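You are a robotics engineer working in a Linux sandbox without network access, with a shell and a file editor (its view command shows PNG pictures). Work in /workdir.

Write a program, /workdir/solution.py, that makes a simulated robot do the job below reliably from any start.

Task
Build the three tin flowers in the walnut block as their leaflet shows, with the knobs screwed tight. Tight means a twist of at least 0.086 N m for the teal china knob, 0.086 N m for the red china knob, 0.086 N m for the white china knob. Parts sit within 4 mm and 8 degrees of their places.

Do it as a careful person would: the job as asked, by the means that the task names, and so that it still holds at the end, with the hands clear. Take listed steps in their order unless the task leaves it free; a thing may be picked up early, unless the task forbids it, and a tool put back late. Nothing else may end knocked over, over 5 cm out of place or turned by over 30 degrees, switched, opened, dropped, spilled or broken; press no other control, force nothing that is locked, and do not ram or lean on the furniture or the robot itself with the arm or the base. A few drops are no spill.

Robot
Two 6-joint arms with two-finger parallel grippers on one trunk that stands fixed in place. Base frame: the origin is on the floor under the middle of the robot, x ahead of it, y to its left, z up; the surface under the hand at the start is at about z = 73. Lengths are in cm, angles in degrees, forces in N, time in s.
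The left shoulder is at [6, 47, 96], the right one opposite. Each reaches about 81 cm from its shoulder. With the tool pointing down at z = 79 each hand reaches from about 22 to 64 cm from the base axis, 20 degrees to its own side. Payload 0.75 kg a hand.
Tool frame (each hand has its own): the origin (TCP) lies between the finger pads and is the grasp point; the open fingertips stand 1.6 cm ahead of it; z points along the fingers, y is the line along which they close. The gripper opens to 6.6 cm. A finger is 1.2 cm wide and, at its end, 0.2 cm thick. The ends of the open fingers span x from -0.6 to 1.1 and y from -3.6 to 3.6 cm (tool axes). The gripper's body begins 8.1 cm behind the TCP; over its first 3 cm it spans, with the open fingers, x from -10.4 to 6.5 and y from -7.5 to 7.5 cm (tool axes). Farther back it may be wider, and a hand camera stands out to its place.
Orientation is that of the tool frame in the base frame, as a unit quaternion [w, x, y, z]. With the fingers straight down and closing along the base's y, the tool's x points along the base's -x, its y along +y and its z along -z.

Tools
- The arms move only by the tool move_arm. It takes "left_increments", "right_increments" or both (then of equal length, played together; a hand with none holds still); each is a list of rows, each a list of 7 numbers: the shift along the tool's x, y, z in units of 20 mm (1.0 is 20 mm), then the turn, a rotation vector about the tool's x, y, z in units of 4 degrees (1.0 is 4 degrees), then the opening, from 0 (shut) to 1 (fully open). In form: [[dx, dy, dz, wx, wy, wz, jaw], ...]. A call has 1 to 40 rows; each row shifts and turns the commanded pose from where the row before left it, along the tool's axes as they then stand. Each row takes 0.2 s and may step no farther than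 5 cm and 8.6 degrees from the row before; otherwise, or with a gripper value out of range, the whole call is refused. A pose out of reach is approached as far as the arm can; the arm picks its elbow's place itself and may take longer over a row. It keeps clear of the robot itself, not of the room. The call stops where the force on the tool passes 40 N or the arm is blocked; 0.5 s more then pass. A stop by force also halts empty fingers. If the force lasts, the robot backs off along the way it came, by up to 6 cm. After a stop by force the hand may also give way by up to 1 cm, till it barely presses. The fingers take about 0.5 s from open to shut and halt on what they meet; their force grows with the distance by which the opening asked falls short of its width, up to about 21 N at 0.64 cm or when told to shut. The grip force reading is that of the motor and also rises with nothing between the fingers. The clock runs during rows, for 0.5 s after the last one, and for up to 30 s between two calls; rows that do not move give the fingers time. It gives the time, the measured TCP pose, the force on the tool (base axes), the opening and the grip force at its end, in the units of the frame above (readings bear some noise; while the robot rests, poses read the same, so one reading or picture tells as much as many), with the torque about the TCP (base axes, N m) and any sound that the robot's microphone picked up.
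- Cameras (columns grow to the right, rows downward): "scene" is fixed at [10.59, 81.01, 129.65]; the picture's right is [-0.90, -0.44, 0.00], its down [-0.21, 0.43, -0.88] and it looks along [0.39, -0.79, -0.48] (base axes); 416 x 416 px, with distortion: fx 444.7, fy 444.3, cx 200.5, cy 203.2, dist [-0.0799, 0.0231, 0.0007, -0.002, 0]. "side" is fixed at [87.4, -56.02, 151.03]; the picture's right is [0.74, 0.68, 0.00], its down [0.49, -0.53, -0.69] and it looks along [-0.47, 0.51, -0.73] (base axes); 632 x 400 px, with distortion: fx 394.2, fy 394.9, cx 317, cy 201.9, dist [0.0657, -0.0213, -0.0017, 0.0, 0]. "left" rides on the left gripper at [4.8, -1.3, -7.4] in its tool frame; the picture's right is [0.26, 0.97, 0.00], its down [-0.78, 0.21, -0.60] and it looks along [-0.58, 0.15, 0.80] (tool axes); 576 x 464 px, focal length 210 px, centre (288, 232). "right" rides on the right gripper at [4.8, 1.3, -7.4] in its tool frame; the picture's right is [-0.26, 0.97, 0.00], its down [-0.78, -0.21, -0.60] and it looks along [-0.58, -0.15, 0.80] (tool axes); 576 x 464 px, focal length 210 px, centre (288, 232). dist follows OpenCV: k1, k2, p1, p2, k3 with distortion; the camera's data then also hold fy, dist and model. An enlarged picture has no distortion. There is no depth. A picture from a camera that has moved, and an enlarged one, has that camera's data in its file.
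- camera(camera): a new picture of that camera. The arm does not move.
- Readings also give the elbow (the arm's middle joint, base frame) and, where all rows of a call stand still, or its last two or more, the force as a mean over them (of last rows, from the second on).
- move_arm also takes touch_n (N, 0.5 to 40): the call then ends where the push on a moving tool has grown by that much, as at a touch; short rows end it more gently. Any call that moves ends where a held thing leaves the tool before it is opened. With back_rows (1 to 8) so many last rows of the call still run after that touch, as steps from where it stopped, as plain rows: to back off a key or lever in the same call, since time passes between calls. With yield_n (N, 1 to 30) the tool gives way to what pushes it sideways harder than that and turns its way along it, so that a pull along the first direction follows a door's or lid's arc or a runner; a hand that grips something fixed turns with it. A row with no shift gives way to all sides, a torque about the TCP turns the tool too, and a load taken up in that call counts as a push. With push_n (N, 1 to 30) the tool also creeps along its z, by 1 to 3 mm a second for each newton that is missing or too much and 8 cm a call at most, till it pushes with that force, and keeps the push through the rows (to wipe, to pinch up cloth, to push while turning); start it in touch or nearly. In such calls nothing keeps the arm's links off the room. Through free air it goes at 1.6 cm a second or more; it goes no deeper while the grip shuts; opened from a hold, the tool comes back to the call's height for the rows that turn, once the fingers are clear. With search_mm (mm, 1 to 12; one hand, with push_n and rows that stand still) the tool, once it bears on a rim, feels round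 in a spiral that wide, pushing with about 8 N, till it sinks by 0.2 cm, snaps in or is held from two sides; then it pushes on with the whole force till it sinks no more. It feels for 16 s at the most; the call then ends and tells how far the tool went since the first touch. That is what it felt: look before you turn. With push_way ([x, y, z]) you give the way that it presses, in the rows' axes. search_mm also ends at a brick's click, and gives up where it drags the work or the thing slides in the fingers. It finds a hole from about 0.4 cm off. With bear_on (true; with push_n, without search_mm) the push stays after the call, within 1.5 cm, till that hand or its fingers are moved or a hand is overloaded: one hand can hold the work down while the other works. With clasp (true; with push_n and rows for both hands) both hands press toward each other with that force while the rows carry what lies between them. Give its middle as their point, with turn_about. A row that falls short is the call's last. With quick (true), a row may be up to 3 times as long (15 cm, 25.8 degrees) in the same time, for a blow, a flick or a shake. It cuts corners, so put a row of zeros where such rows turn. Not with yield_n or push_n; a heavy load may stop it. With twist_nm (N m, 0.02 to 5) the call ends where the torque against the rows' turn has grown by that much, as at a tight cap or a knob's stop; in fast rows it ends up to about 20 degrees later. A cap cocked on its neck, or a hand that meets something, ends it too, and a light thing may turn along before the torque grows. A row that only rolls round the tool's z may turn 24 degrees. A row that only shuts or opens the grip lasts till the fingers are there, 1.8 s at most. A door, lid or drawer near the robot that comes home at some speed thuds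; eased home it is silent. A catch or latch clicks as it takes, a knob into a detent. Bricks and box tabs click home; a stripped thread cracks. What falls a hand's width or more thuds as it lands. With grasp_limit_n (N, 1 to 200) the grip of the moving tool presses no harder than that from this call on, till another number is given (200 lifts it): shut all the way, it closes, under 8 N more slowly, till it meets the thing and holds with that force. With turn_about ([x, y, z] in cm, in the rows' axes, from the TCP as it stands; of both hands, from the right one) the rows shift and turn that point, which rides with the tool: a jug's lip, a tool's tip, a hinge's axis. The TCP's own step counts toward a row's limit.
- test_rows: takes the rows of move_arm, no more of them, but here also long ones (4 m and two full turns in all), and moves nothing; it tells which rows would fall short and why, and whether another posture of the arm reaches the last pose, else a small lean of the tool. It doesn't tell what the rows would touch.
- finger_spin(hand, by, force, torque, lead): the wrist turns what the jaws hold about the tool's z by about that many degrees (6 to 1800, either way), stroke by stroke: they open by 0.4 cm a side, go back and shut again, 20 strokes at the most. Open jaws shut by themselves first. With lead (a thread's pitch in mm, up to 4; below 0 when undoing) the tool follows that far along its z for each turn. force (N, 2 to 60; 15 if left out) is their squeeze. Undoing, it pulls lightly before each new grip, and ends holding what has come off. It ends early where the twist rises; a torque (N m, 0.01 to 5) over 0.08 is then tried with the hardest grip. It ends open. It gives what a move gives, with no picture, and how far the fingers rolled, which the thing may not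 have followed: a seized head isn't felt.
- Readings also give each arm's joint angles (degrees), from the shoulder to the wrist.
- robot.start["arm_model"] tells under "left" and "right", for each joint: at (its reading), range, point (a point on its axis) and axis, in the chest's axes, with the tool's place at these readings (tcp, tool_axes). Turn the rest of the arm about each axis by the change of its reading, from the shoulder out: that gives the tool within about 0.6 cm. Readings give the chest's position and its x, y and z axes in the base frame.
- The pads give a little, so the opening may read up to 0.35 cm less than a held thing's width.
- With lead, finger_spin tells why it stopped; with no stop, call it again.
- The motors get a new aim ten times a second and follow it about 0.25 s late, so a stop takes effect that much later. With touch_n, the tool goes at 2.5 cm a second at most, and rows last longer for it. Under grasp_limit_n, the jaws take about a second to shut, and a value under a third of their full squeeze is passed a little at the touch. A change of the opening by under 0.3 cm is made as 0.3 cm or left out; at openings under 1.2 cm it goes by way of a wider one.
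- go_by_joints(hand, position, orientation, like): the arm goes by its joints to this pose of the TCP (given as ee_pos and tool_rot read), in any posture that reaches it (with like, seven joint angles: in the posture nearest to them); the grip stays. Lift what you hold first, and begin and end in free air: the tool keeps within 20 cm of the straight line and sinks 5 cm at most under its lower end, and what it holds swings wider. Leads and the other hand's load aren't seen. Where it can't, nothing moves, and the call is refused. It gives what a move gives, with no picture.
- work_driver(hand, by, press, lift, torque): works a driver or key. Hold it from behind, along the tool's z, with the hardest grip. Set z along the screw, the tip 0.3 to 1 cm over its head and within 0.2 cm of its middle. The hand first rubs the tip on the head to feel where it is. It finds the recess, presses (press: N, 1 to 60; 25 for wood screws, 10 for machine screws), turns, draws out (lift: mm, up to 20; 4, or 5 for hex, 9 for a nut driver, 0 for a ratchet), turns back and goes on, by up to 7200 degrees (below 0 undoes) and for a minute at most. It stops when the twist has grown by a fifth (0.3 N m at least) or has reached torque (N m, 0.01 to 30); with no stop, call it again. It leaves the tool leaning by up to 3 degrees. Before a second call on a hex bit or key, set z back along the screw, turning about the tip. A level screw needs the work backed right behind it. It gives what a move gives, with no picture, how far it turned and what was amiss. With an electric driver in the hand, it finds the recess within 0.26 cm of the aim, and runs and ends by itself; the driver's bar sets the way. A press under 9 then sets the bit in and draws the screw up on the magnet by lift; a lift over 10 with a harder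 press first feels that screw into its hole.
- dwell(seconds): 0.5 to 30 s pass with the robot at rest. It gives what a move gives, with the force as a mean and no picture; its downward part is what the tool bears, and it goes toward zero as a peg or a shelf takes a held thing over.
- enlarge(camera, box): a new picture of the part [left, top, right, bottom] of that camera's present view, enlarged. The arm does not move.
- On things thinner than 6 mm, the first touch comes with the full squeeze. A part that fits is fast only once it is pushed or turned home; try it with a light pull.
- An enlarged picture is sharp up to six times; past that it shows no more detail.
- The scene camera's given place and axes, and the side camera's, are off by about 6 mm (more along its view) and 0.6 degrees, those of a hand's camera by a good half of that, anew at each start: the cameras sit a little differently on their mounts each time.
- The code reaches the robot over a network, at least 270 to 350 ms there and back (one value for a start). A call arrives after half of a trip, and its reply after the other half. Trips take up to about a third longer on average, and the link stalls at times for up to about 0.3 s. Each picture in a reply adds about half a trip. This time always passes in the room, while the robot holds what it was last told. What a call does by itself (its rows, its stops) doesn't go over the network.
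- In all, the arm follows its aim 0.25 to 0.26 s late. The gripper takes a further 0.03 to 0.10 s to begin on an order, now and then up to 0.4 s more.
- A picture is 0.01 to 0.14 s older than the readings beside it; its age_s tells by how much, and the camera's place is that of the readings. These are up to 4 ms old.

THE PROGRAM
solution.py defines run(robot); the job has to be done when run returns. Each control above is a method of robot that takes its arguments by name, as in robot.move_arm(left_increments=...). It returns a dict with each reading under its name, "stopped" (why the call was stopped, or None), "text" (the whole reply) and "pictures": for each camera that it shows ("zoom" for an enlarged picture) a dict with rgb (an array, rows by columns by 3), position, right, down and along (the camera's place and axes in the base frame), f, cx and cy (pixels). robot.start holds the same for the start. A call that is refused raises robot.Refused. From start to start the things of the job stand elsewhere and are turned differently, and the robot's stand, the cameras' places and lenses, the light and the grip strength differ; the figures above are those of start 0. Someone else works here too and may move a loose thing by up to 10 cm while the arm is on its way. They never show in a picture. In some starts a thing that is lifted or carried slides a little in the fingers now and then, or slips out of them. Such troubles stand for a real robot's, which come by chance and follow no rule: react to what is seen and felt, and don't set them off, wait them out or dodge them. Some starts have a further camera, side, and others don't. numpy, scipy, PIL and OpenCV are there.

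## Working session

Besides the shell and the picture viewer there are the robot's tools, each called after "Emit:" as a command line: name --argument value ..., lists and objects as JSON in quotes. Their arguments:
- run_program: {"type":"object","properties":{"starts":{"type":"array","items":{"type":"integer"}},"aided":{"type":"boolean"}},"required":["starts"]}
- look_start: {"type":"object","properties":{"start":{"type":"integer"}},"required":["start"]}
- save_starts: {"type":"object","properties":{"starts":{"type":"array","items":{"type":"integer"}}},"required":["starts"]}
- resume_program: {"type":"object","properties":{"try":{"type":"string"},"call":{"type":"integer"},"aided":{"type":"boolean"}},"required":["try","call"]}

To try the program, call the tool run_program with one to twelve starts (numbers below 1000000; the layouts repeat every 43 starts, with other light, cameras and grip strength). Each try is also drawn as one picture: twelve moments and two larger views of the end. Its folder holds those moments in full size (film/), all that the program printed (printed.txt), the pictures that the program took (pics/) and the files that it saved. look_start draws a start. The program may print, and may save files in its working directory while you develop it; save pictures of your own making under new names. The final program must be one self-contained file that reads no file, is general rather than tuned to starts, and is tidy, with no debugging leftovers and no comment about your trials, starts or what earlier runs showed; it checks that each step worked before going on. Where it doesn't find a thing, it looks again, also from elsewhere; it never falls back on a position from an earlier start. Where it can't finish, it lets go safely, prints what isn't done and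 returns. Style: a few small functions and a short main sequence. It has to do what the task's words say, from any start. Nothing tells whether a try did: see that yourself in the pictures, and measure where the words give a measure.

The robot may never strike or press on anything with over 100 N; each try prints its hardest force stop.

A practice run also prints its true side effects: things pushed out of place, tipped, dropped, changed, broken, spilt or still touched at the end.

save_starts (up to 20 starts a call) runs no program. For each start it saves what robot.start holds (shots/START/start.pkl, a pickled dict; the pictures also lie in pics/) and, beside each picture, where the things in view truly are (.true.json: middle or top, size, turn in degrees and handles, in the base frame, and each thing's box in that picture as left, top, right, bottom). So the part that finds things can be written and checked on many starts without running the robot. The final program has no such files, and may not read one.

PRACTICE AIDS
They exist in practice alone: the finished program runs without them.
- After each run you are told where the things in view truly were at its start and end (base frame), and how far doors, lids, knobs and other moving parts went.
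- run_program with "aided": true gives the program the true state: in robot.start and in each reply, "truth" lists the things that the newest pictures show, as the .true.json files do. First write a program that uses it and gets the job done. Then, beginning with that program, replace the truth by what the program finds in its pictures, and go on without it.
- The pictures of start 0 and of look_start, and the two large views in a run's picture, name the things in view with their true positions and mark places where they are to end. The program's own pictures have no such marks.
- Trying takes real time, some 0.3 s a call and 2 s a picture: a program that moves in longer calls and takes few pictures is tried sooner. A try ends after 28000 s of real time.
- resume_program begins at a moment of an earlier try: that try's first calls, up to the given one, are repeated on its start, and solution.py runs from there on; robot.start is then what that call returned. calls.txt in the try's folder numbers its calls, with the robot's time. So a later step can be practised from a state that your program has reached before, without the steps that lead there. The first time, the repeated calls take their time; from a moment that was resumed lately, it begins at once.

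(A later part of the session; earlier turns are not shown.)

View /workdir/runs/002_start0/film.png

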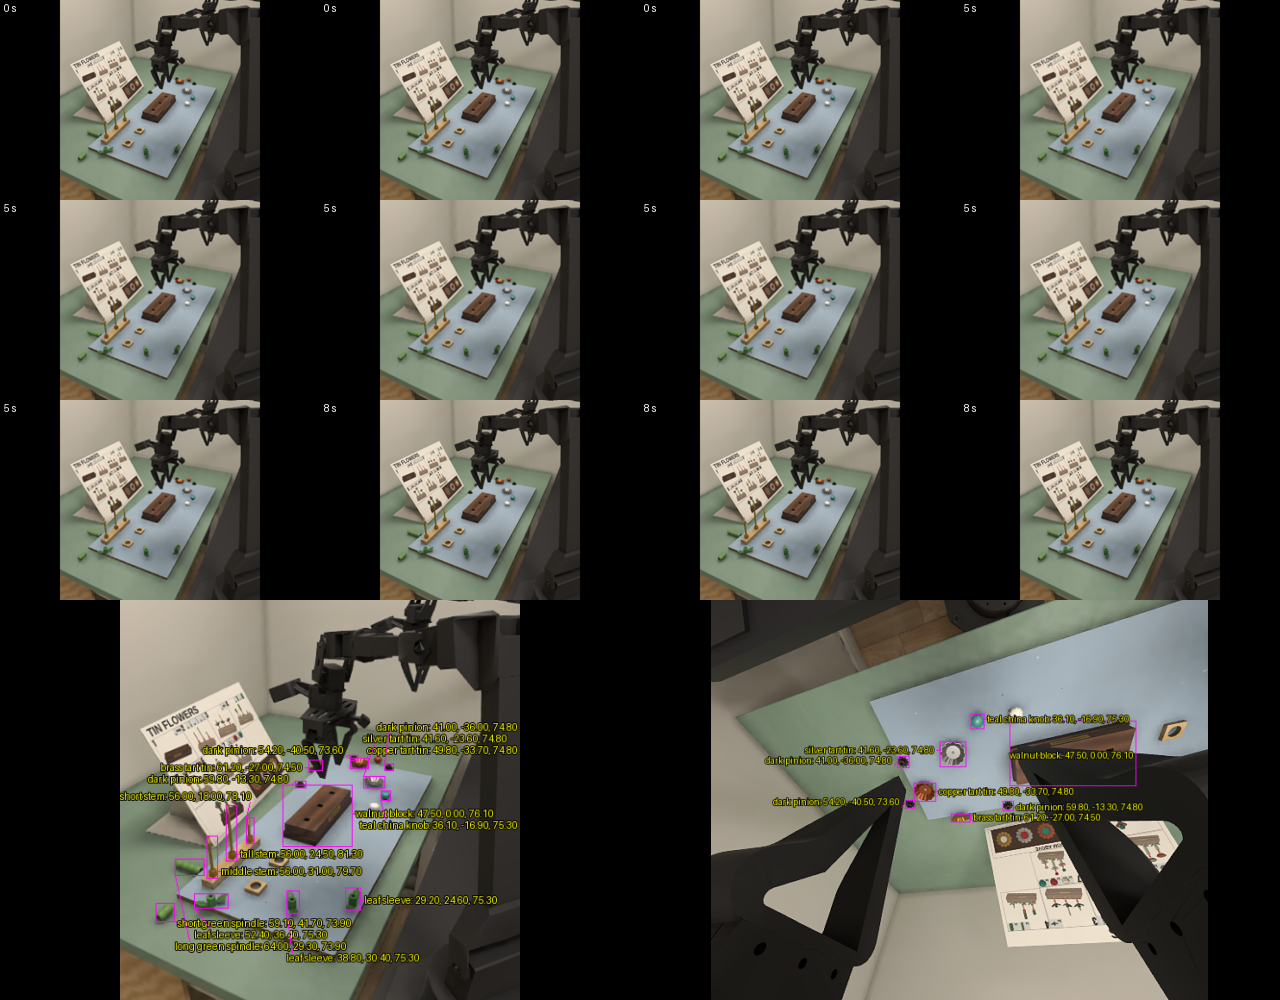

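```bash
cd /workdir && mkdir -p tmp && cat > mont.py <<'EOF'
import sys
from PIL import Image, ImageDraw
def mont(files, out, cols=2, rot=None, scale=1.0, label=True):
    ims=[Image.open(f).convert('RGB') if isinstance(f,str) else Image.fromarray(f) for f in files]
    if rot: ims=[im.rotate(r,expand=True) for im,r in zip(ims,rot)]
    if scale!=1: ims=[im.resize((int(im.width*scale),int(im.height*scale)),Image.LANCZOS) for im in ims]
    w=max(i.width for i in ims);h=max(i.height for i in ims)
    rows=(len(ims)+cols-1)//cols
    M=Image.new('RGB',(w*cols,h*rows))
    for k,i in enumerate(ims):
        if label and isinstance(files[k],str):
            ImageDraw.Draw(i).text((3,3),'/'.join(files[k].split('/')[-3:])[-40:],fill=(255,255,0))
        M.paste(i,((k%cols)*w,(k//cols)*h))
    M.save(out)
if __name__=='__main__':
    mont(sys.argv[4:],sys.argv[1],int(sys.argv[2]),scale=float(sys.argv[3]))
EOF
python3 -c "
from mont import mont
d='runs/002_start0/'
mont([d+n+'.png' for n in ['z_left_leaf','z_left_leaf2','z_left_leaf3','z_right_leaf','z_right_leaf2','z_right_leaf3']],'tmp/a.png',3,rot=[180]*6)
mont([d+n+'.png' for n in ['z_scene_leaf','z_side','z_left_stems','z_left_sleeves','z_right_tins','z_scene_stems']],'tmp/b.png',3)
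"
```

```text
(no output)
```

View /workdir/tmp/a.png

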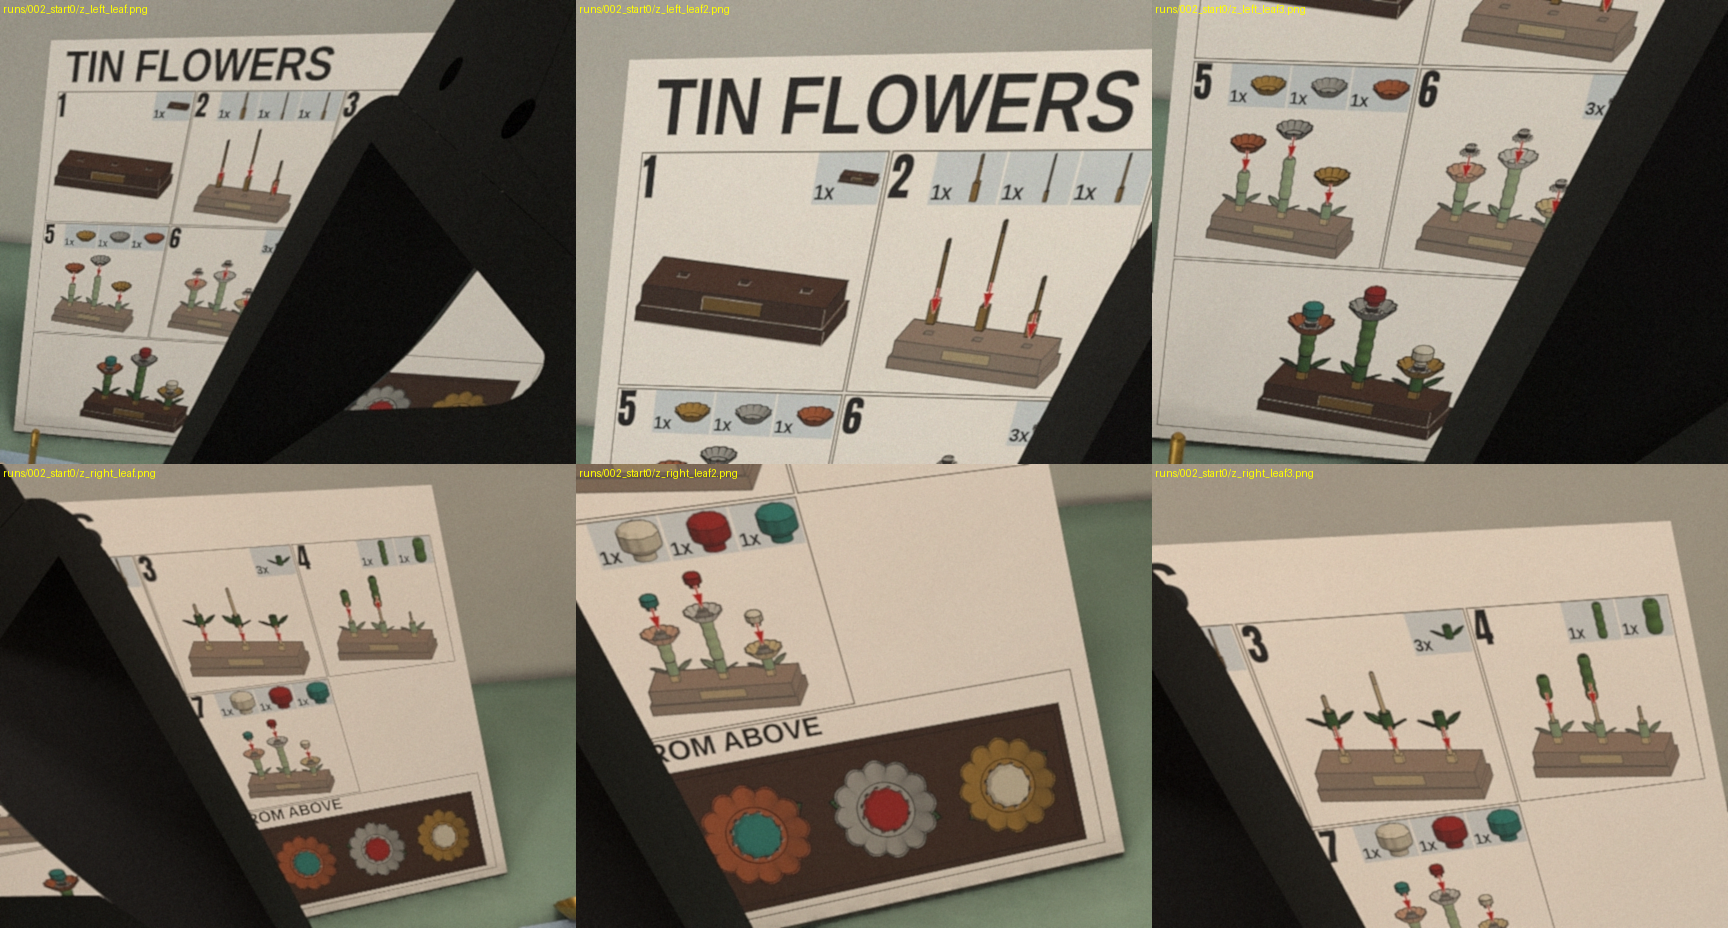

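View /workdir/tmp/b.png

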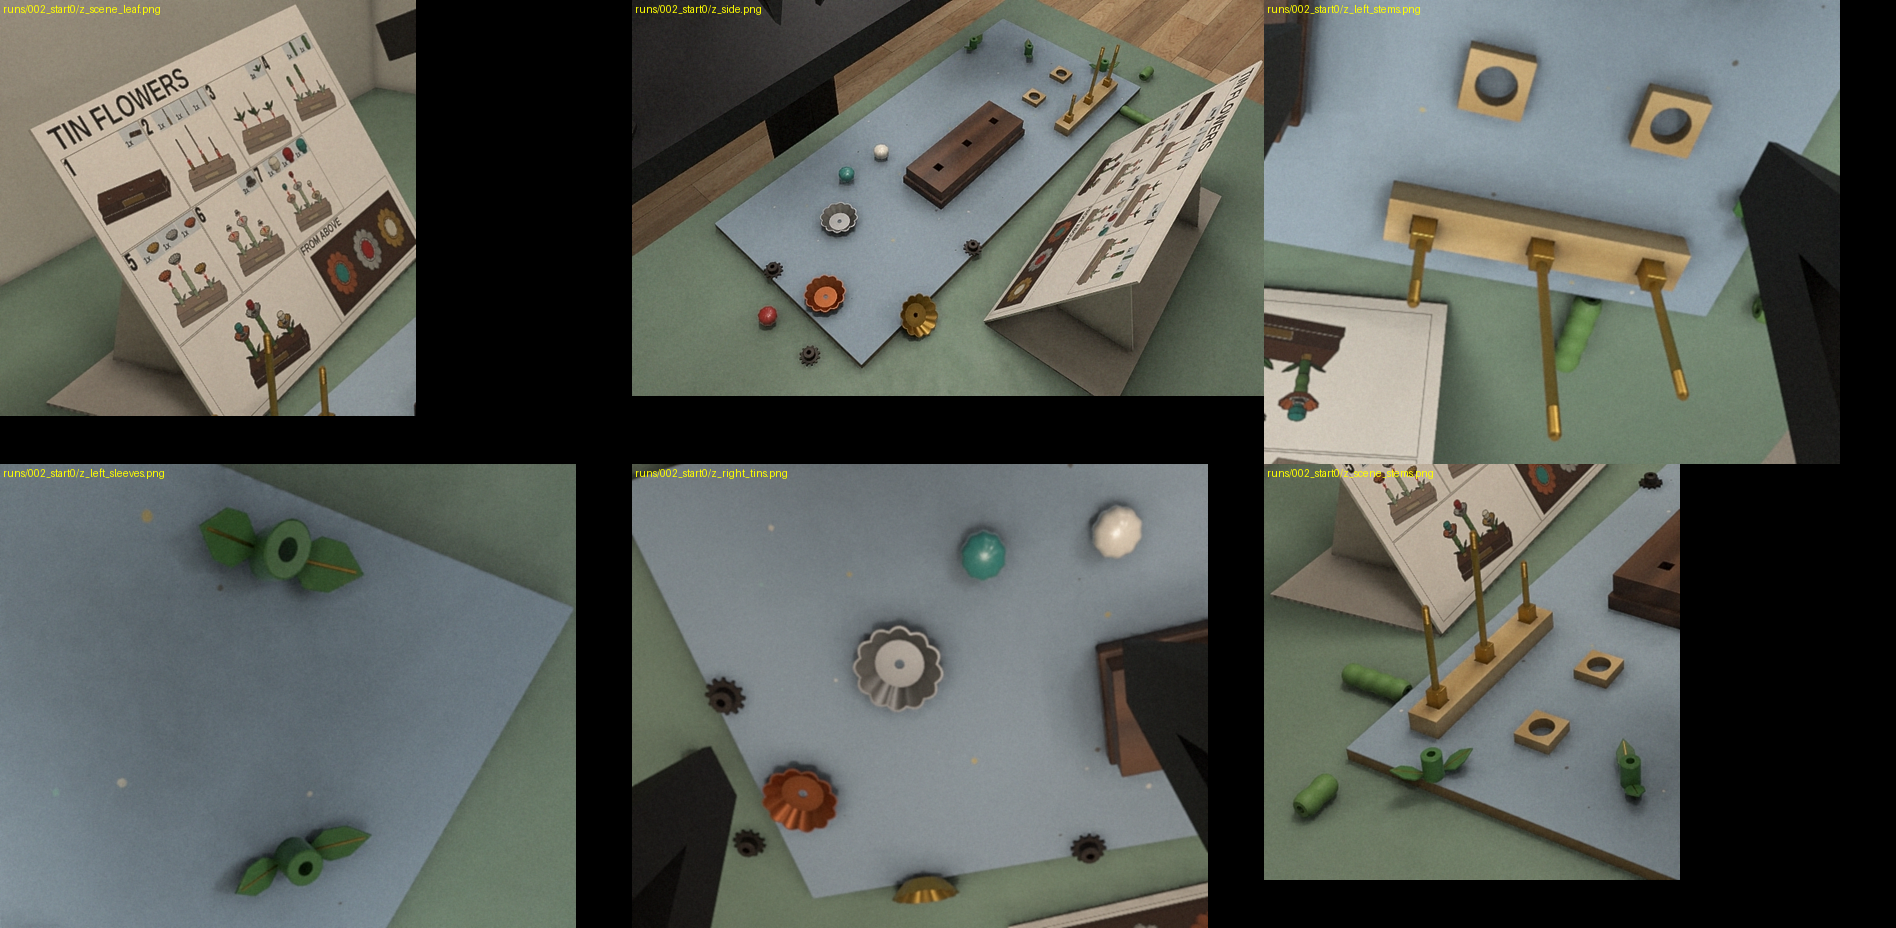

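Emit:
save_starts --starts '[20,21,22,23,24,25,26,27]'

```text
shots/20: start.pkl, pics/000_scene.true.json, pics/000_right.true.json, pics/000_left.true.json, pics/000_side.true.json
shots/21: start.pkl, pics/000_scene.true.json, pics/000_right.true.json, pics/000_left.true.json, pics/000_side.true.json
shots/22: start.pkl, pics/000_scene.true.json, pics/000_right.true.json, pics/000_left.true.json, pics/000_side.true.json
shots/23: start.pkl, pics/000_scene.true.json, pics/000_right.true.json, pics/000_left.true.json, pics/000_side.true.json
shots/24: start.pkl, pics/000_scene.true.json, pics/000_right.true.json, pics/000_left.true.json, pics/000_side.true.json
shots/25: start.pkl, pics/000_scene.true.json, pics/000_right.true.json, pics/000_left.true.json, pics/000_side.true.json
shots/26: start.pkl, pics/000_scene.true.json, pics/000_right.true.json, pics/000_left.true.json, pics/000_side.true.json
shots/27: start.pkl, pics/000_scene.true.json, pics/000_right.true.json, pics/000_left.true.json, pics/000_side.true.json
```

```bash
cd /workdir && python3 -c "
import pickle,numpy as np
from PIL import Image
from mont import mont
import os
ims=[]
for s in range(28):
    d=pickle.load(open(f'shots/{s}/start.pkl','rb'))
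    print(s,list(d['pictures'].keys()),d['left_ee_pos'],d['right_ee_pos'],d['chest position'],[ (c,p['rgb'].shape[:2],round(p['f']),np.round(p['position']).tolist()) for c,p in d['pictures'].items() if c in('scene','side')], d['pictures']['left']['rgb'].shape,d['pictures']['left']['f'])
    for c,p in d['pictures'].items(): Image.fromarray(p['rgb']).save(f'shots/{s}/{c}.png')
mont([f'shots/{s}/scene.png' for s in range(12)],'tmp/a.png',4)
mont([f'shots/{s}/scene.png' for s in range(12,24)],'tmp/b.png',4)
"
```

```text
0 ['scene', 'right', 'left', 'side'] [37.57, 18.34, 98.87] [31.06, -17.08, 106.51] [-0.01, -0.01, 96.01] [('scene', (416, 416), 445, [11.0, 81.0, 130.0]), ('side', (400, 632), 394, [87.0, -56.0, 151.0])] (464, 576, 3) 210.3
1 ['scene', 'right', 'left', 'side'] [31.91, 72.39, 101.03] [37.86, -17.81, 100.08] [0.01, -0.01, 95.99] [('scene', (416, 416), 524, [48.0, 150.0, 129.0]), ('side', (400, 632), 529, [-8.0, 98.0, 196.0])] (464, 576, 3) 210.3
2 ['scene', 'right', 'left', 'side'] [27.46, 9.47, 106.31] [36.79, -26.98, 105.26] [-0.01, -0.02, 95.99] [('scene', (416, 416), 454, [11.0, 77.0, 121.0]), ('side', (400, 632), 497, [86.0, -22.0, 163.0])] (464, 576, 3) 210.3
3 ['scene', 'right', 'left', 'side'] [32.36, 14.52, 103.59] [27.31, -9.73, 105.62] [-0.01, -0.01, 96.0] [('scene', (416, 416), 524, [34.0, 129.0, 111.0]), ('side', (400, 632), 458, [86.0, 41.0, 165.0])] (464, 576, 3) 210.3
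4 ['scene', 'right', 'left', 'side'] [33.96, 10.02, 100.32] [31.0, -17.18, 109.4] [0.0, -0.0, 96.02] [('scene', (416, 416), 519, [19.0, 83.0, 126.0]), ('side', (400, 632), 529, [-46.0, 78.0, 217.0])] (464, 576, 3) 210.3
5 ['scene', 'right', 'left', 'side'] [33.61, 11.28, 101.04] [36.71, -20.03, 101.09] [-0.0, 0.01, 96.0] [('scene', (416, 416), 471, [32.0, 80.0, 122.0]), ('side', (400, 632), 529, [-41.0, 118.0, 175.0])] (464, 576, 3) 210.3
6 ['scene', 'right', 'left', 'side'] [40.52, 10.4, 96.42] [42.56, -26.18, 100.09] [0.03, 0.02, 96.01] [('scene', (416, 416), 457, [6.0, 77.0, 127.0]), ('side', (400, 632), 415, [78.0, 46.0, 156.0])] (464, 576, 3) 210.3
7 ['scene', 'right', 'left', 'side'] [34.64, 7.22, 96.57] [40.69, -22.03, 100.26] [0.02, 0.01, 96.0] [('scene', (416, 416), 478, [18.0, 75.0, 111.0]), ('side', (400, 632), 430, [68.0, 61.0, 142.0])] (464, 576, 3) 210.3
8 ['scene', 'right', 'left', 'side'] [39.9, 12.47, 96.58] [46.36, -33.28, 100.15] [-0.01, -0.0, 96.01] [('scene', (416, 416), 398, [46.0, 75.0, 130.0]), ('side', (400, 632), 451, [2.0, 26.0, 169.0])] (464, 576, 3) 210.3
9 ['scene', 'right', 'left', 'side'] [33.11, 71.35, 105.72] [36.52, -20.4, 99.89] [-0.0, -0.0, 95.99] [('scene', (416, 416), 524, [2.0, 148.0, 116.0]), ('side', (400, 632), 384, [80.0, -55.0, 162.0])] (464, 576, 3) 210.3
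10 ['scene', 'right', 'left', 'side'] [35.71, 67.61, 98.03] [26.09, -12.59, 107.82] [0.02, -0.01, 96.01] [('scene', (416, 416), 481, [63.0, 106.0, 134.0]), ('side', (400, 632), 452, [20.0, 69.0, 176.0])] (464, 576, 3) 210.3
11 ['scene', 'right', 'left', 'side'] [34.6, 7.33, 98.61] [32.14, -26.76, 107.42] [-0.01, 0.01, 96.0] [('scene', (416, 416), 449, [-27.0, 45.0, 112.0]), ('side', (400, 632), 529, [-11.0, 37.0, 196.0])] (464, 576, 3) 210.3
12 ['scene', 'right', 'left', 'side'] [28.61, 4.79, 104.61] [39.43, -28.53, 107.42] [-0.01, -0.0, 96.0] [('scene', (416, 416), 452, [18.0, 82.0, 114.0]), ('side', (400, 632), 515, [80.0, 45.0, 154.0])] (464, 576, 3) 210.3
13 ['scene', 'right', 'left', 'side'] [27.71, 8.56, 107.76] [35.44, -22.32, 100.99] [-0.01, -0.0, 96.01] [('scene', (416, 416), 372, [3.0, 79.0, 123.0]), ('side', (400, 632), 419, [79.0, 54.0, 154.0])] (464, 576, 3) 210.3
14 ['scene', 'right', 'left', 'side'] [26.31, 12.38, 108.85] [32.43, -14.36, 104.29] [-0.0, -0.01, 95.99] [('scene', (416, 416), 524, [5.0, 119.0, 126.0]), ('side', (400, 632), 491, [75.0, 69.0, 140.0])] (464, 576, 3) 210.3
15 ['scene', 'right', 'left', 'side'] [33.26, 12.09, 100.37] [31.64, -15.91, 103.16] [-0.01, -0.01, 96.01] [('scene', (416, 416), 524, [92.0, 150.0, 129.0]), ('side', (400, 632), 482, [1.0, 32.0, 165.0])] (464, 576, 3) 210.3
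16 ['scene', 'right', 'left', 'side'] [26.92, 10.85, 107.1] [27.23, -9.86, 107.34] [0.01, 0.02, 95.97] [('scene', (416, 416), 442, [10.0, 81.0, 113.0]), ('side', (400, 632), 441, [84.0, 46.0, 152.0])] (464, 576, 3) 210.3
17 ['scene', 'right', 'left', 'side'] [31.62, 15.94, 103.98] [34.52, -7.83, 96.53] [0.01, 0.0, 96.01] [('scene', (416, 416), 522, [17.0, 85.0, 107.0]), ('side', (400, 632), 386, [81.0, -45.0, 163.0])] (464, 576, 3) 210.3
18 ['scene', 'right', 'left', 'side'] [31.89, 15.46, 102.47] [39.77, -12.83, 96.51] [0.02, -0.01, 96.01] [('scene', (416, 416), 524, [-33.0, 133.0, 159.0]), ('side', (400, 632), 430, [58.0, 63.0, 154.0])] (464, 576, 3) 210.3
19 ['scene', 'right', 'left', 'side'] [32.95, 13.0, 99.17] [32.75, -13.42, 103.34] [0.01, 0.0, 96.01] [('scene', (416, 416), 462, [19.0, 83.0, 129.0]), ('side', (400, 632), 351, [77.0, -47.0, 169.0])] (464, 576, 3) 210.3
20 ['scene', 'right', 'left', 'side'] [27.99, 7.59, 107.56] [34.86, -23.11, 101.2] [-0.0, 0.01, 96.0] [('scene', (416, 416), 524, [7.0, 113.0, 132.0]), ('side', (400, 632), 465, [63.0, 67.0, 149.0])] (464, 576, 3) 210.3
21 ['scene', 'right', 'left', 'side'] [28.03, 7.4, 108.9] [34.48, -23.74, 106.11] [0.01, 0.0, 96.02] [('scene', (416, 416), 456, [6.0, 76.0, 123.0]), ('side', (400, 632), 459, [86.0, -37.0, 159.0])] (464, 576, 3) 210.3
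22 ['scene', 'right', 'left', 'side'] [33.73, 10.77, 102.05] [27.39, -9.51, 106.62] [-0.01, 0.0, 96.0] [('scene', (416, 416), 409, [26.0, 89.0, 129.0]), ('side', (400, 632), 422, [91.0, -47.0, 150.0])] (464, 576, 3) 210.3
23 ['scene', 'right', 'left', 'side'] [28.1, 7.1, 105.06] [32.86, -13.05, 100.67] [-0.01, -0.01, 96.01] [('scene', (416, 416), 524, [1.0, 77.0, 129.0]), ('side', (400, 632), 529, [67.0, 102.0, 165.0])] (464, 576, 3) 210.3
24 ['scene', 'right', 'left', 'side'] [26.11, 12.71, 108.54] [32.49, -14.07, 101.44] [0.0, 0.01, 96.02] [('scene', (416, 416), 502, [-12.0, 102.0, 138.0]), ('side', (400, 632), 483, [50.0, 73.0, 138.0])] (464, 576, 3) 210.3
25 ['scene', 'right', 'left', 'side'] [26.14, 12.64, 107.15] [33.8, -10.53, 102.17] [-0.01, 0.01, 96.0] [('scene', (416, 416), 454, [2.0, 76.0, 121.0]), ('side', (400, 632), 380, [78.0, -53.0, 155.0])] (464, 576, 3) 210.3
26 ['scene', 'right', 'left', 'side'] [35.27, 2.41, 96.53] [37.07, -35.15, 99.21] [0.01, -0.01, 96.01] [('scene', (416, 416), 524, [-16.0, 93.0, 140.0]), ('side', (400, 632), 468, [63.0, 56.0, 150.0])] (464, 576, 3) 210.3
27 ['scene', 'right', 'left', 'side'] [32.38, 14.4, 105.77] [36.25, -20.9, 104.32] [-0.0, -0.01, 95.99] [('scene', (416, 416), 479, [5.0, 72.0, 127.0]), ('side', (400, 632), 417, [82.0, 62.0, 138.0])] (464, 576, 3) 210.3
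```

View /workdir/tmp/a.png

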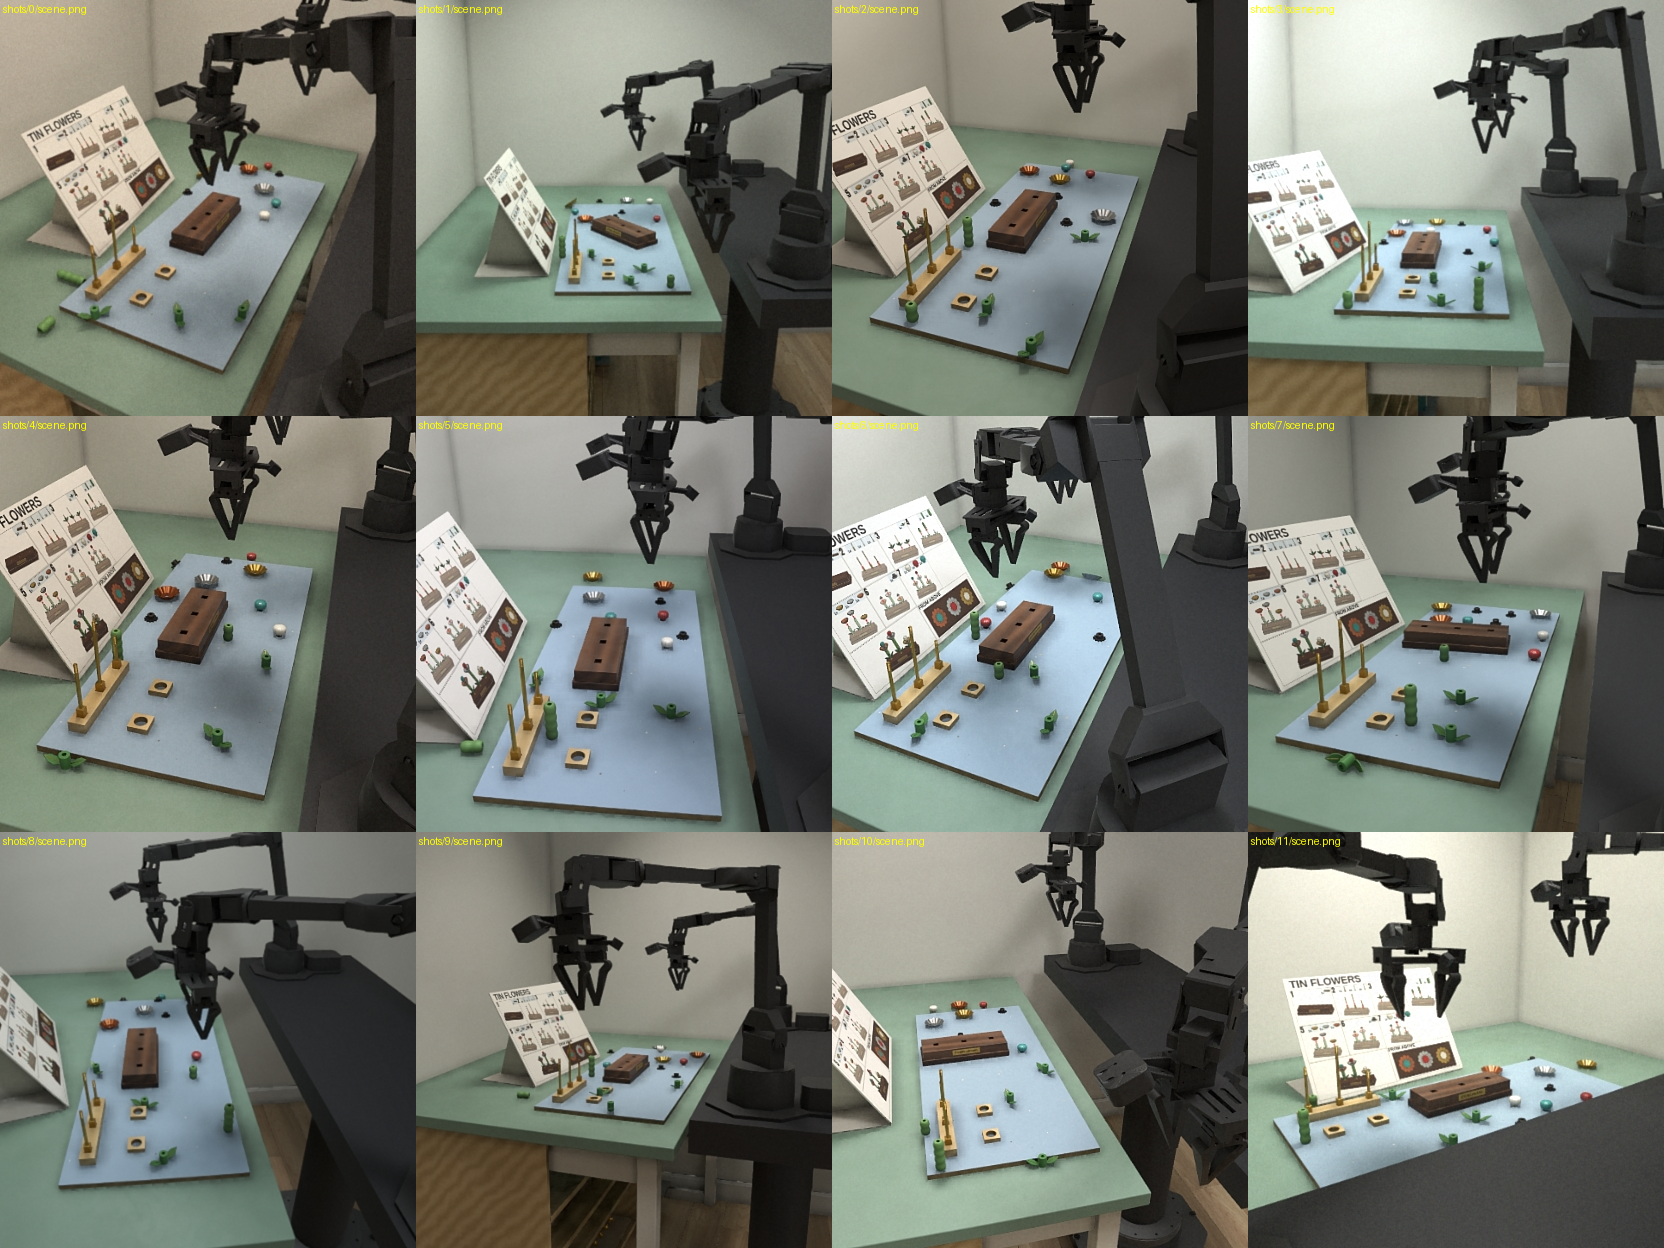

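```bash
cd /workdir && python3 - <<'EOF'
import json,glob
import numpy as np, collections
R=collections.defaultdict(list)
for s in range(28):
    T={}
    d=json.load(open(f'/workdir/shots/{s}/pics/000_scene.true.json'))
    b=[t for t in d['things'] if t['name']=='walnut block']
    st=[t for t in d['things'] if 'stem' in t['name']]
    odd=[(t['name'],t['centre'],t['yaw'],t['tilt']) for t in d['things'] if t['tilt']>2]
    off=[(t['name'],t['centre']) for t in d['things'] if t['tilt']<=2 and t['foot_top_z'][0]<74]
    print(s,len(d['things']),'block',b[0]['centre'],b[0]['yaw'],'tall',[(t['centre'][:2],t['yaw']) for t in st if t['name']=='tall stem'],'\n     TILT',odd,'\n     OFF',off)
    for t in d['things']: R[t['name']].append(t['centre'])
for k,v in R.items():
    v=np.array(v); print(k,v.min(0),v.max(0))
EOF
```

```text
0 16 block [47.5, 0.0, 76.1] -90.0 tall [([56.0, 24.5], -90.0)] 
     TILT [('short green spindle', [59.1, 41.7, 73.9], 1.0, 90), ('long green spindle', [64.0, 29.3, 73.9], 91.0, 90), ('brass tart tin', [61.2, -27.0, 74.5], -75.0, 37)] 
     OFF [('dark pinion', [54.2, -40.5, 73.6])]
1 16 block [42.9, -1.1, 76.1] 129.0 tall [([56.0, 24.5], -90.0)] 
     TILT [('brass tart tin', [61.0, -37.0, 74.5], 114.0, 37)] 
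     OFF [('silver tart tin', [39.9, -43.0, 73.6]), ('dark pinion', [50.6, -43.9, 73.6])]
2 16 block [42.4, -4.9, 76.1] -89.0 tall [([50.7, 19.7], -89.0)] 
     TILT [] 
     OFF []
3 16 block [47.5, 0.0, 76.1] -90.0 tall [([56.0, 24.5], -90.0)] 
     TILT [] 
     OFF []
4 16 block [42.5, 0.0, 76.1] -90.0 tall [([51.0, 24.5], -90.0)] 
     TILT [('dark pinion', [56.3, -29.9, 74.3], -150.0, 40)] 
     OFF [('leaf sleeve', [50.1, 38.5, 74.1])]
5 16 block [42.5, 0.0, 76.1] -90.0 tall [([51.0, 24.5], -90.0)] 
     TILT [('short green spindle', [59.2, 27.4, 73.9], -81.0, 90)] 
     OFF [('brass tart tin', [51.2, -44.7, 73.6])]
6 16 block [42.5, 0.0, 76.1] -90.0 tall [([51.0, 24.5], -90.0)] 
     TILT [('dark pinion', [56.7, -24.4, 74.2], 174.0, 31), ('silver tart tin', [37.6, -38.0, 74.4], 101.0, 29)] 
     OFF [('copper tart tin', [48.9, -43.3, 73.6])]
7 16 block [46.4, -16.4, 76.1] 7.0 tall [([56.0, 14.5], -90.0)] 
     TILT [('leaf sleeve', [47.7, 28.9, 73.8], 174.0, 90)] 
     OFF []
8 16 block [51.7, -10.3, 76.1] -91.0 tall [([60.5, 14.1], -91.0)] 
     TILT [('dark pinion', [58.6, -48.1, 74.3], 9.0, 44), ('teal china knob', [45.9, -48.7, 74.3], -174.0, 90)] 
     OFF [('brass tart tin', [67.9, -48.0, 73.6])]
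9 16 block [47.5, 0.0, 76.1] -90.0 tall [([56.0, 24.5], -90.0)] 
     TILT [('short green spindle', [67.7, 28.9, 73.9], -81.0, 90)] 
     OFF [('silver tart tin', [47.3, -40.8, 73.6]), ('dark pinion', [63.4, -31.1, 73.6])]
10 16 block [53.5, -7.6, 76.1] -178.0 tall [([61.0, 24.5], -90.0)] 
     TILT [] 
     OFF [('leaf sleeve', [44.3, 37.9, 74.1]), ('copper tart tin', [51.3, -42.4, 73.6])]
11 16 block [47.5, -10.0, 76.1] -90.0 tall [([56.0, 14.5], -90.0)] 
     TILT [] 
     OFF [('dark pinion', [62.3, -46.1, 73.6]), ('brass tart tin', [49.4, -54.4, 73.6])]
12 16 block [42.5, -5.0, 76.1] -90.0 tall [([51.0, 19.5], -90.0)] 
     TILT [('leaf sleeve', [36.1, 34.7, 73.8], 24.0, 90)] 
     OFF [('brass tart tin', [39.0, -51.7, 73.6])]
13 16 block [47.5, 0.0, 76.1] -90.0 tall [([56.0, 24.5], -90.0)] 
     TILT [] 
     OFF [('copper tart tin', [47.2, -39.9, 73.6]), ('brass tart tin', [56.2, -44.9, 73.6])]
14 16 block [47.5, 0.0, 76.1] -90.0 tall [([56.0, 24.5], -90.0)] 
     TILT [('dark pinion', [34.3, -38.0, 74.2], 106.0, 33), ('silver tart tin', [46.5, -37.8, 74.5], 120.0, 33)] 
     OFF [('teal china knob', [62.4, -33.5, 74.1])]
15 16 block [52.5, -5.0, 76.1] -90.0 tall [([61.0, 19.5], -90.0)] 
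     TILT [('leaf sleeve', [67.6, 18.7, 74.1], 178.0, 4), ('leaf sleeve', [55.7, 34.1, 74.1], -99.0, 4)] 
     OFF [('copper tart tin', [50.8, -49.4, 73.6])]
16 16 block [47.5, 0.0, 76.1] -90.0 tall [([56.0, 24.5], -90.0)] 
     TILT [] 
     OFF [('brass tart tin', [34.0, -40.1, 73.6])]
17 16 block [47.5, 0.0, 76.1] -90.0 tall [([56.0, 24.5], -90.0)] 
     TILT [('silver tart tin', [45.2, -37.9, 74.4], 144.0, 31)] 
     OFF []
18 16 block [47.5, 5.0, 76.1] -90.0 tall [([56.0, 29.5], -90.0)] 
     TILT [('copper tart tin', [61.9, -26.6, 74.3], -44.0, 24)] 
     OFF [('dark pinion', [57.1, -34.5, 73.6])]
19 16 block [53.8, -3.0, 76.1] -106.0 tall [([56.0, 24.5], -90.0)] 
     TILT [] 
     OFF [('copper tart tin', [46.9, -43.5, 73.6])]
20 16 block [48.9, -9.4, 76.1] 159.0 tall [([56.0, 19.5], -90.0)] 
     TILT [('leaf sleeve', [37.9, 33.6, 74.2], 78.0, 15), ('dark pinion', [41.5, -42.6, 74.4], 58.0, 46)] 
     OFF [('silver tart tin', [49.3, -47.2, 73.6]), ('brass tart tin', [60.6, -46.3, 73.6])]
21 16 block [47.5, 0.0, 76.1] -90.0 tall [([56.0, 24.5], -90.0)] 
     TILT [('copper tart tin', [45.5, -37.7, 74.5], -34.0, 34)] 
     OFF [('dark pinion', [33.5, -40.4, 73.6])]
22 16 block [52.5, 5.0, 76.1] -90.0 tall [([61.0, 29.5], -90.0)] 
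     TILT [('leaf sleeve', [49.6, 44.7, 73.8], -162.0, 90)] 
     OFF []
23 16 block [43.3, -1.1, 76.1] -180.0 tall [([56.0, 29.5], -90.0)] 
     TILT [('brass tart tin', [41.4, -32.7, 74.5], -29.0, 35)] 
     OFF []
24 16 block [46.6, -0.7, 76.1] -89.0 tall [([54.7, 24.0], -89.0)] 
     TILT [('copper tart tin', [31.5, -38.6, 74.5], 9.0, 38)] 
     OFF []
25 16 block [47.5, 0.0, 76.1] -90.0 tall [([56.0, 24.5], -90.0)] 
     TILT [] 
     OFF [('teal china knob', [46.1, -40.2, 74.1])]
26 16 block [41.9, -10.2, 76.1] -26.0 tall [([56.0, 14.5], -90.0)] 
     TILT [] 
     OFF []
27 16 block [52.5, -5.0, 76.1] -90.0 tall [([61.0, 19.5], -90.0)] 
     TILT [] 
     OFF []
walnut block [ 41.9 -16.4  76.1] [53.8  5.  76.1]
middle stem [50.6 20.6 79.7] [61.  36.  79.7]
leaf sleeve [26.2 -6.7 73.8] [67.6 44.7 75.3]
short green spindle [28.  -7.1 73.9] [67.7 41.7 75.8]
copper tart tin [ 30.8 -49.4  73.6] [61.9 -7.8 74.8]
dark pinion [ 25.7 -48.1  73.6] [65.2 -0.2 74.8]
tall stem [50.7 14.1 81.3] [61.  29.5 81.3]
long green spindle [27.2 -8.  73.9] [64.  36.3 77.4]
silver tart tin [ 26.9 -47.2  73.6] [63.7 -7.2 74.8]
short stem [50.7  7.6 78.1] [61.  23.  78.1]
brass tart tin [ 33.6 -54.4  73.6] [67.9 -5.4 74.8]
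teal china knob [ 28.9 -48.7  74.1] [62.4 -3.8 75.3]
```

View /workdir/tmp/b.png

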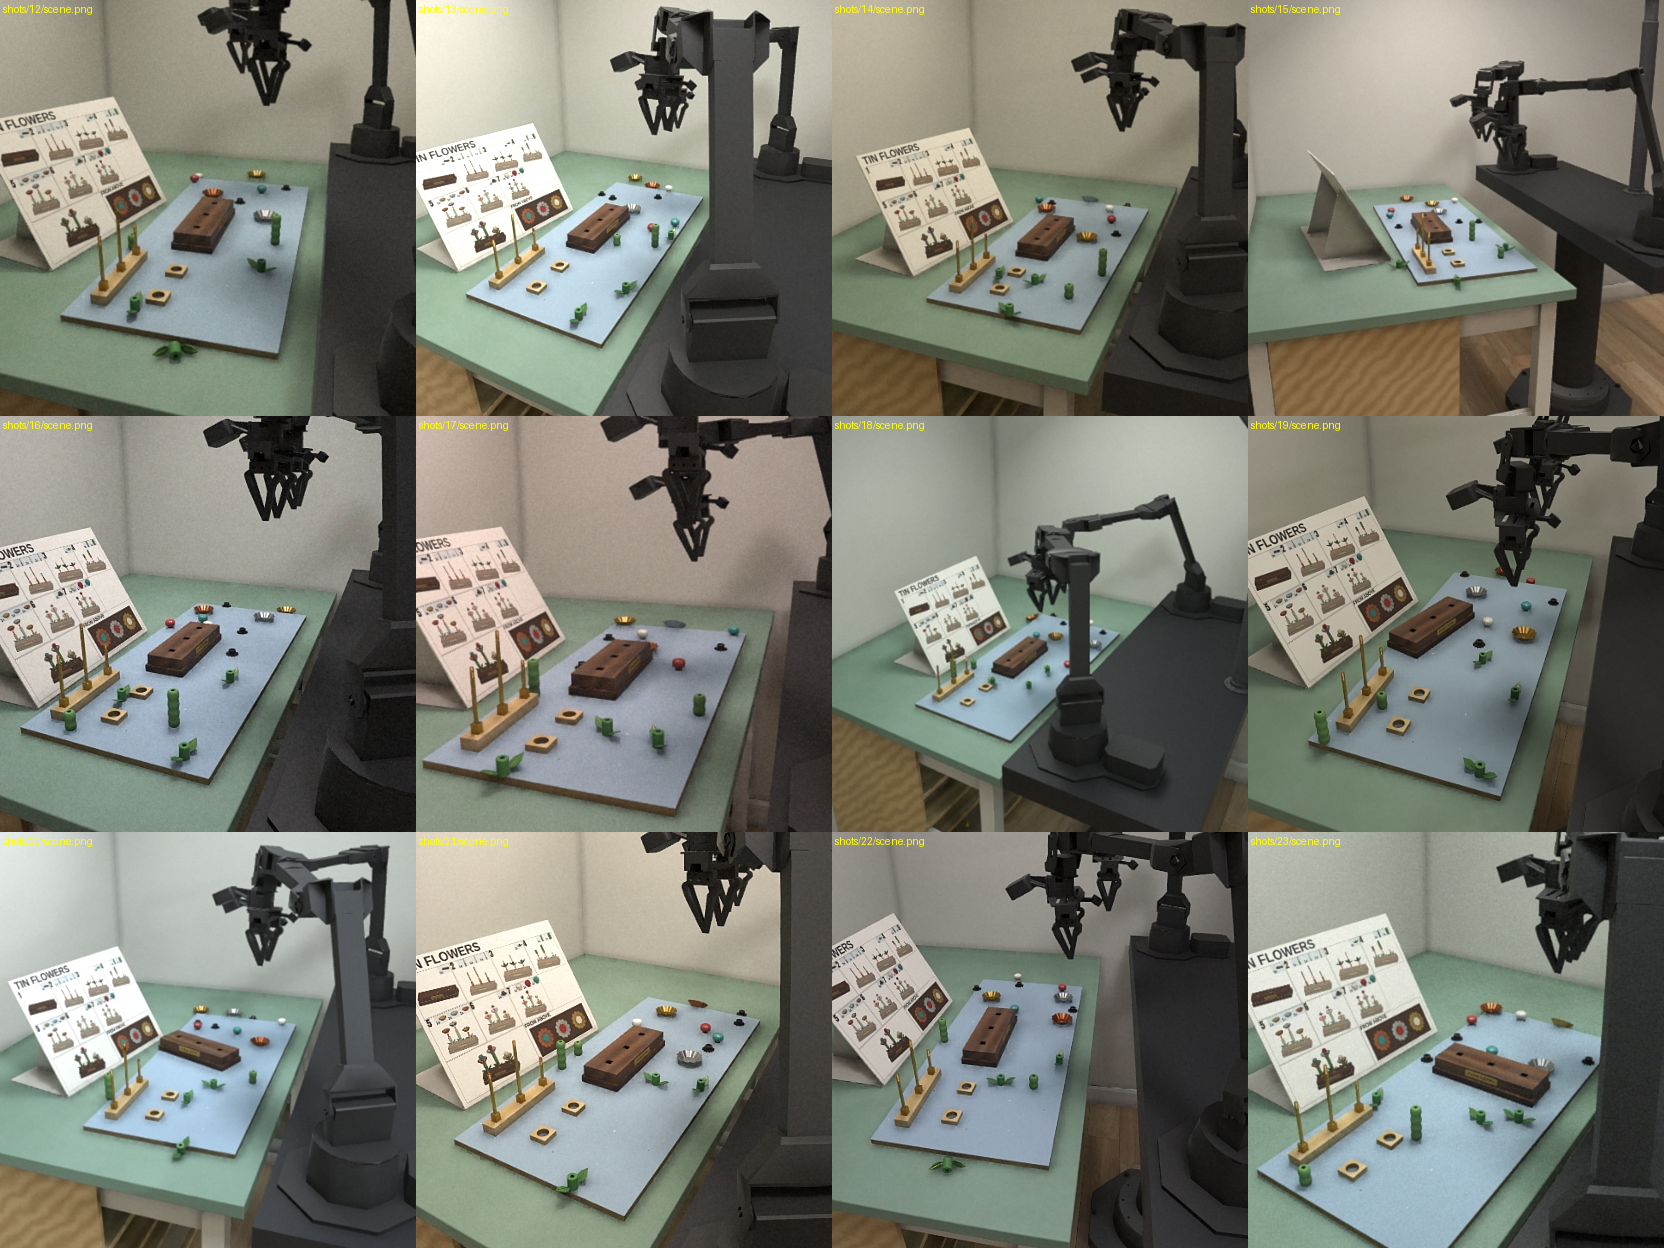

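```bash
cd /workdir && cat > tmp/camerr.py <<'EOF'
import json,pickle,numpy as np
from scipy.optimize import least_squares
from scipy.spatial.transform import Rotation as Ro
np.set_printoptions(precision=2,suppress=True,linewidth=200)
for s in range(14):
    d=pickle.load(open(f'shots/{s}/start.pkl','rb'))
    for c in('left','right'):
        p=d['pictures'][c]
        T=json.load(open(f'shots/{s}/pics/000_{c}.true.json'))['things']
        X=[];U=[]
        for t in T:
            if 'box' in t and t['name']!='walnut block' and 'stem' not in t['name']:
                b=t['box']
                if min(b)<=1 or b[2]>=574: continue
                X.append(t['centre']);U.append([(b[0]+b[2])/2,(b[1]+b[3])/2])
        if len(X)<4: continue
        X=np.array(X);U=np.array(U)
        R=np.stack([p['right'],p['down'],p['along']],1)
        def res(v):
            Rr=Ro.from_rotvec(v[:3]).as_matrix()@R
            q=(X-p['position']-v[3:])@Rr
            return np.r_[(q[:,:2]/q[:,2:]*p['f']+[p['cx'],p['cy']]-U).ravel(),v[3:]/1.0]
        r=least_squares(res,np.zeros(6),loss='soft_l1')
        print(s,c,len(X),'rot',np.degrees(r.x[:3]),'pos',r.x[3:],'rms0 %.1f rms %.1f'%(np.sqrt(np.mean(res(np.zeros(6))[:-3]**2)),np.sqrt(np.mean(r.fun[:-3]**2))))
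EOF
python3 tmp/camerr.py
cat > solution.py <<'EOF'
import time, os
def run(robot):
    print(os.cpu_count(), os.getcwd(), [a for a in dir(robot) if not a.startswith('_')])
    def T(name, **k):
        t=time.time(); r=getattr(robot,name)(**k)
        print('==',name,'%.2f s'%(time.time()-t), {c:p['rgb'].shape for c,p in r.get('pictures',{}).items()}, '%.2f s'%(time.time()-t), [k for k in r.keys()])
        print(r['text'])
        return r
    T('move_arm',left_increments=[[0,0,-0.5,0,0,0,1]]*3)
    T('move_arm',left_increments=[[0,0,0.5,0,0,0,1]]*3)
    T('move_arm',right_increments=[[0,0,0,0,0,0,0.5]]*3)
    T('dwell',seconds=0.5)
    T('camera',camera='left')
    T('enlarge',camera='left',box=[100,100,300,260])
    T('go_by_joints',hand='left',position=[40,25,100],orientation=[0,0,1,0])
    T('test_rows',left_increments=[[-20,0,0,0,0,0,1]])
    T('finger_spin',hand='left',by=90)
EOF
```

```text
0 right 7 rot [-3.08 -0.34 -0.32] pos [0.35 0.11 0.  ] rms0 7.8 rms 0.7
1 right 7 rot [ 0.28  3.6  -0.47] pos [ 0.75 -0.49  0.02] rms0 7.5 rms 0.6
2 left 8 rot [-0.52  0.5   2.51] pos [ 0.11  0.8  -0.45] rms0 6.7 rms 1.0
2 right 7 rot [-0.73  1.29 -5.37] pos [0.23 0.81 0.08] rms0 9.3 rms 1.1
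3 left 8 rot [ 1.43 -2.29 -1.82] pos [-0.25 -0.38 -0.59] rms0 7.1 rms 2.0
3 right 8 rot [-1.92  0.1  -0.75] pos [0.53 0.53 0.48] rms0 5.7 rms 1.0
4 left 8 rot [-3.26 -1.5   1.54] pos [-0.69 -0.11 -0.22] rms0 12.5 rms 3.5
4 right 8 rot [-1.64  0.07  0.9 ] pos [0.21 0.47 0.03] rms0 3.1 rms 0.6
5 left 7 rot [-0.27 -1.32 -3.34] pos [ 0.22 -0.25  1.01] rms0 11.8 rms 1.6
5 right 7 rot [ 2.43 -0.07  0.64] pos [-0.4  -0.33  0.35] rms0 9.7 rms 2.1
6 left 5 rot [-0.95  0.68 -0.77] pos [-0.32  0.68 -0.16] rms0 4.6 rms 0.5
6 right 5 rot [ 0.97 -1.85 -2.82] pos [-1.06  0.09 -0.88] rms0 5.4 rms 0.6
7 right 8 rot [-0.2  -1.01  2.04] pos [-0.09 -0.48 -0.54] rms0 5.1 rms 1.4
8 left 4 rot [-1.42  0.15  3.24] pos [ 0.01 -0.15 -0.27] rms0 5.0 rms 0.1
8 right 8 rot [-1.1   2.92  0.82] pos [ 1.3   0.87 -0.25] rms0 3.6 rms 2.2
9 right 6 rot [ 4.29 -1.71  1.26] pos [-0.72 -0.32 -0.14] rms0 13.7 rms 0.9
10 right 8 rot [-1.78  1.43 -2.37] pos [0.12 0.43 0.08] rms0 8.1 rms 1.1
11 left 5 rot [ 1.99  2.5  -1.54] pos [ 2.4   0.61 -0.06] rms0 12.5 rms 1.0
11 right 9 rot [-1.56  3.34  3.41] pos [ 0.41 -0.19  0.4 ] rms0 11.0 rms 1.4
12 left 8 rot [ 3.4  -2.79 -0.71] pos [-0.33  0.21 -0.71] rms0 15.6 rms 1.8
12 right 7 rot [ 1.41  3.   -5.78] pos [0.85 0.24 0.36] rms0 11.3 rms 0.5
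13 left 8 rot [ 2.74 -3.88 -1.56] pos [-0.46  0.51 -0.67] rms0 15.3 rms 1.0
13 right 8 rot [ 4.13  1.58 -1.32] pos [-0.93 -0.24  0.86] rms0 20.7 rms 0.5
```

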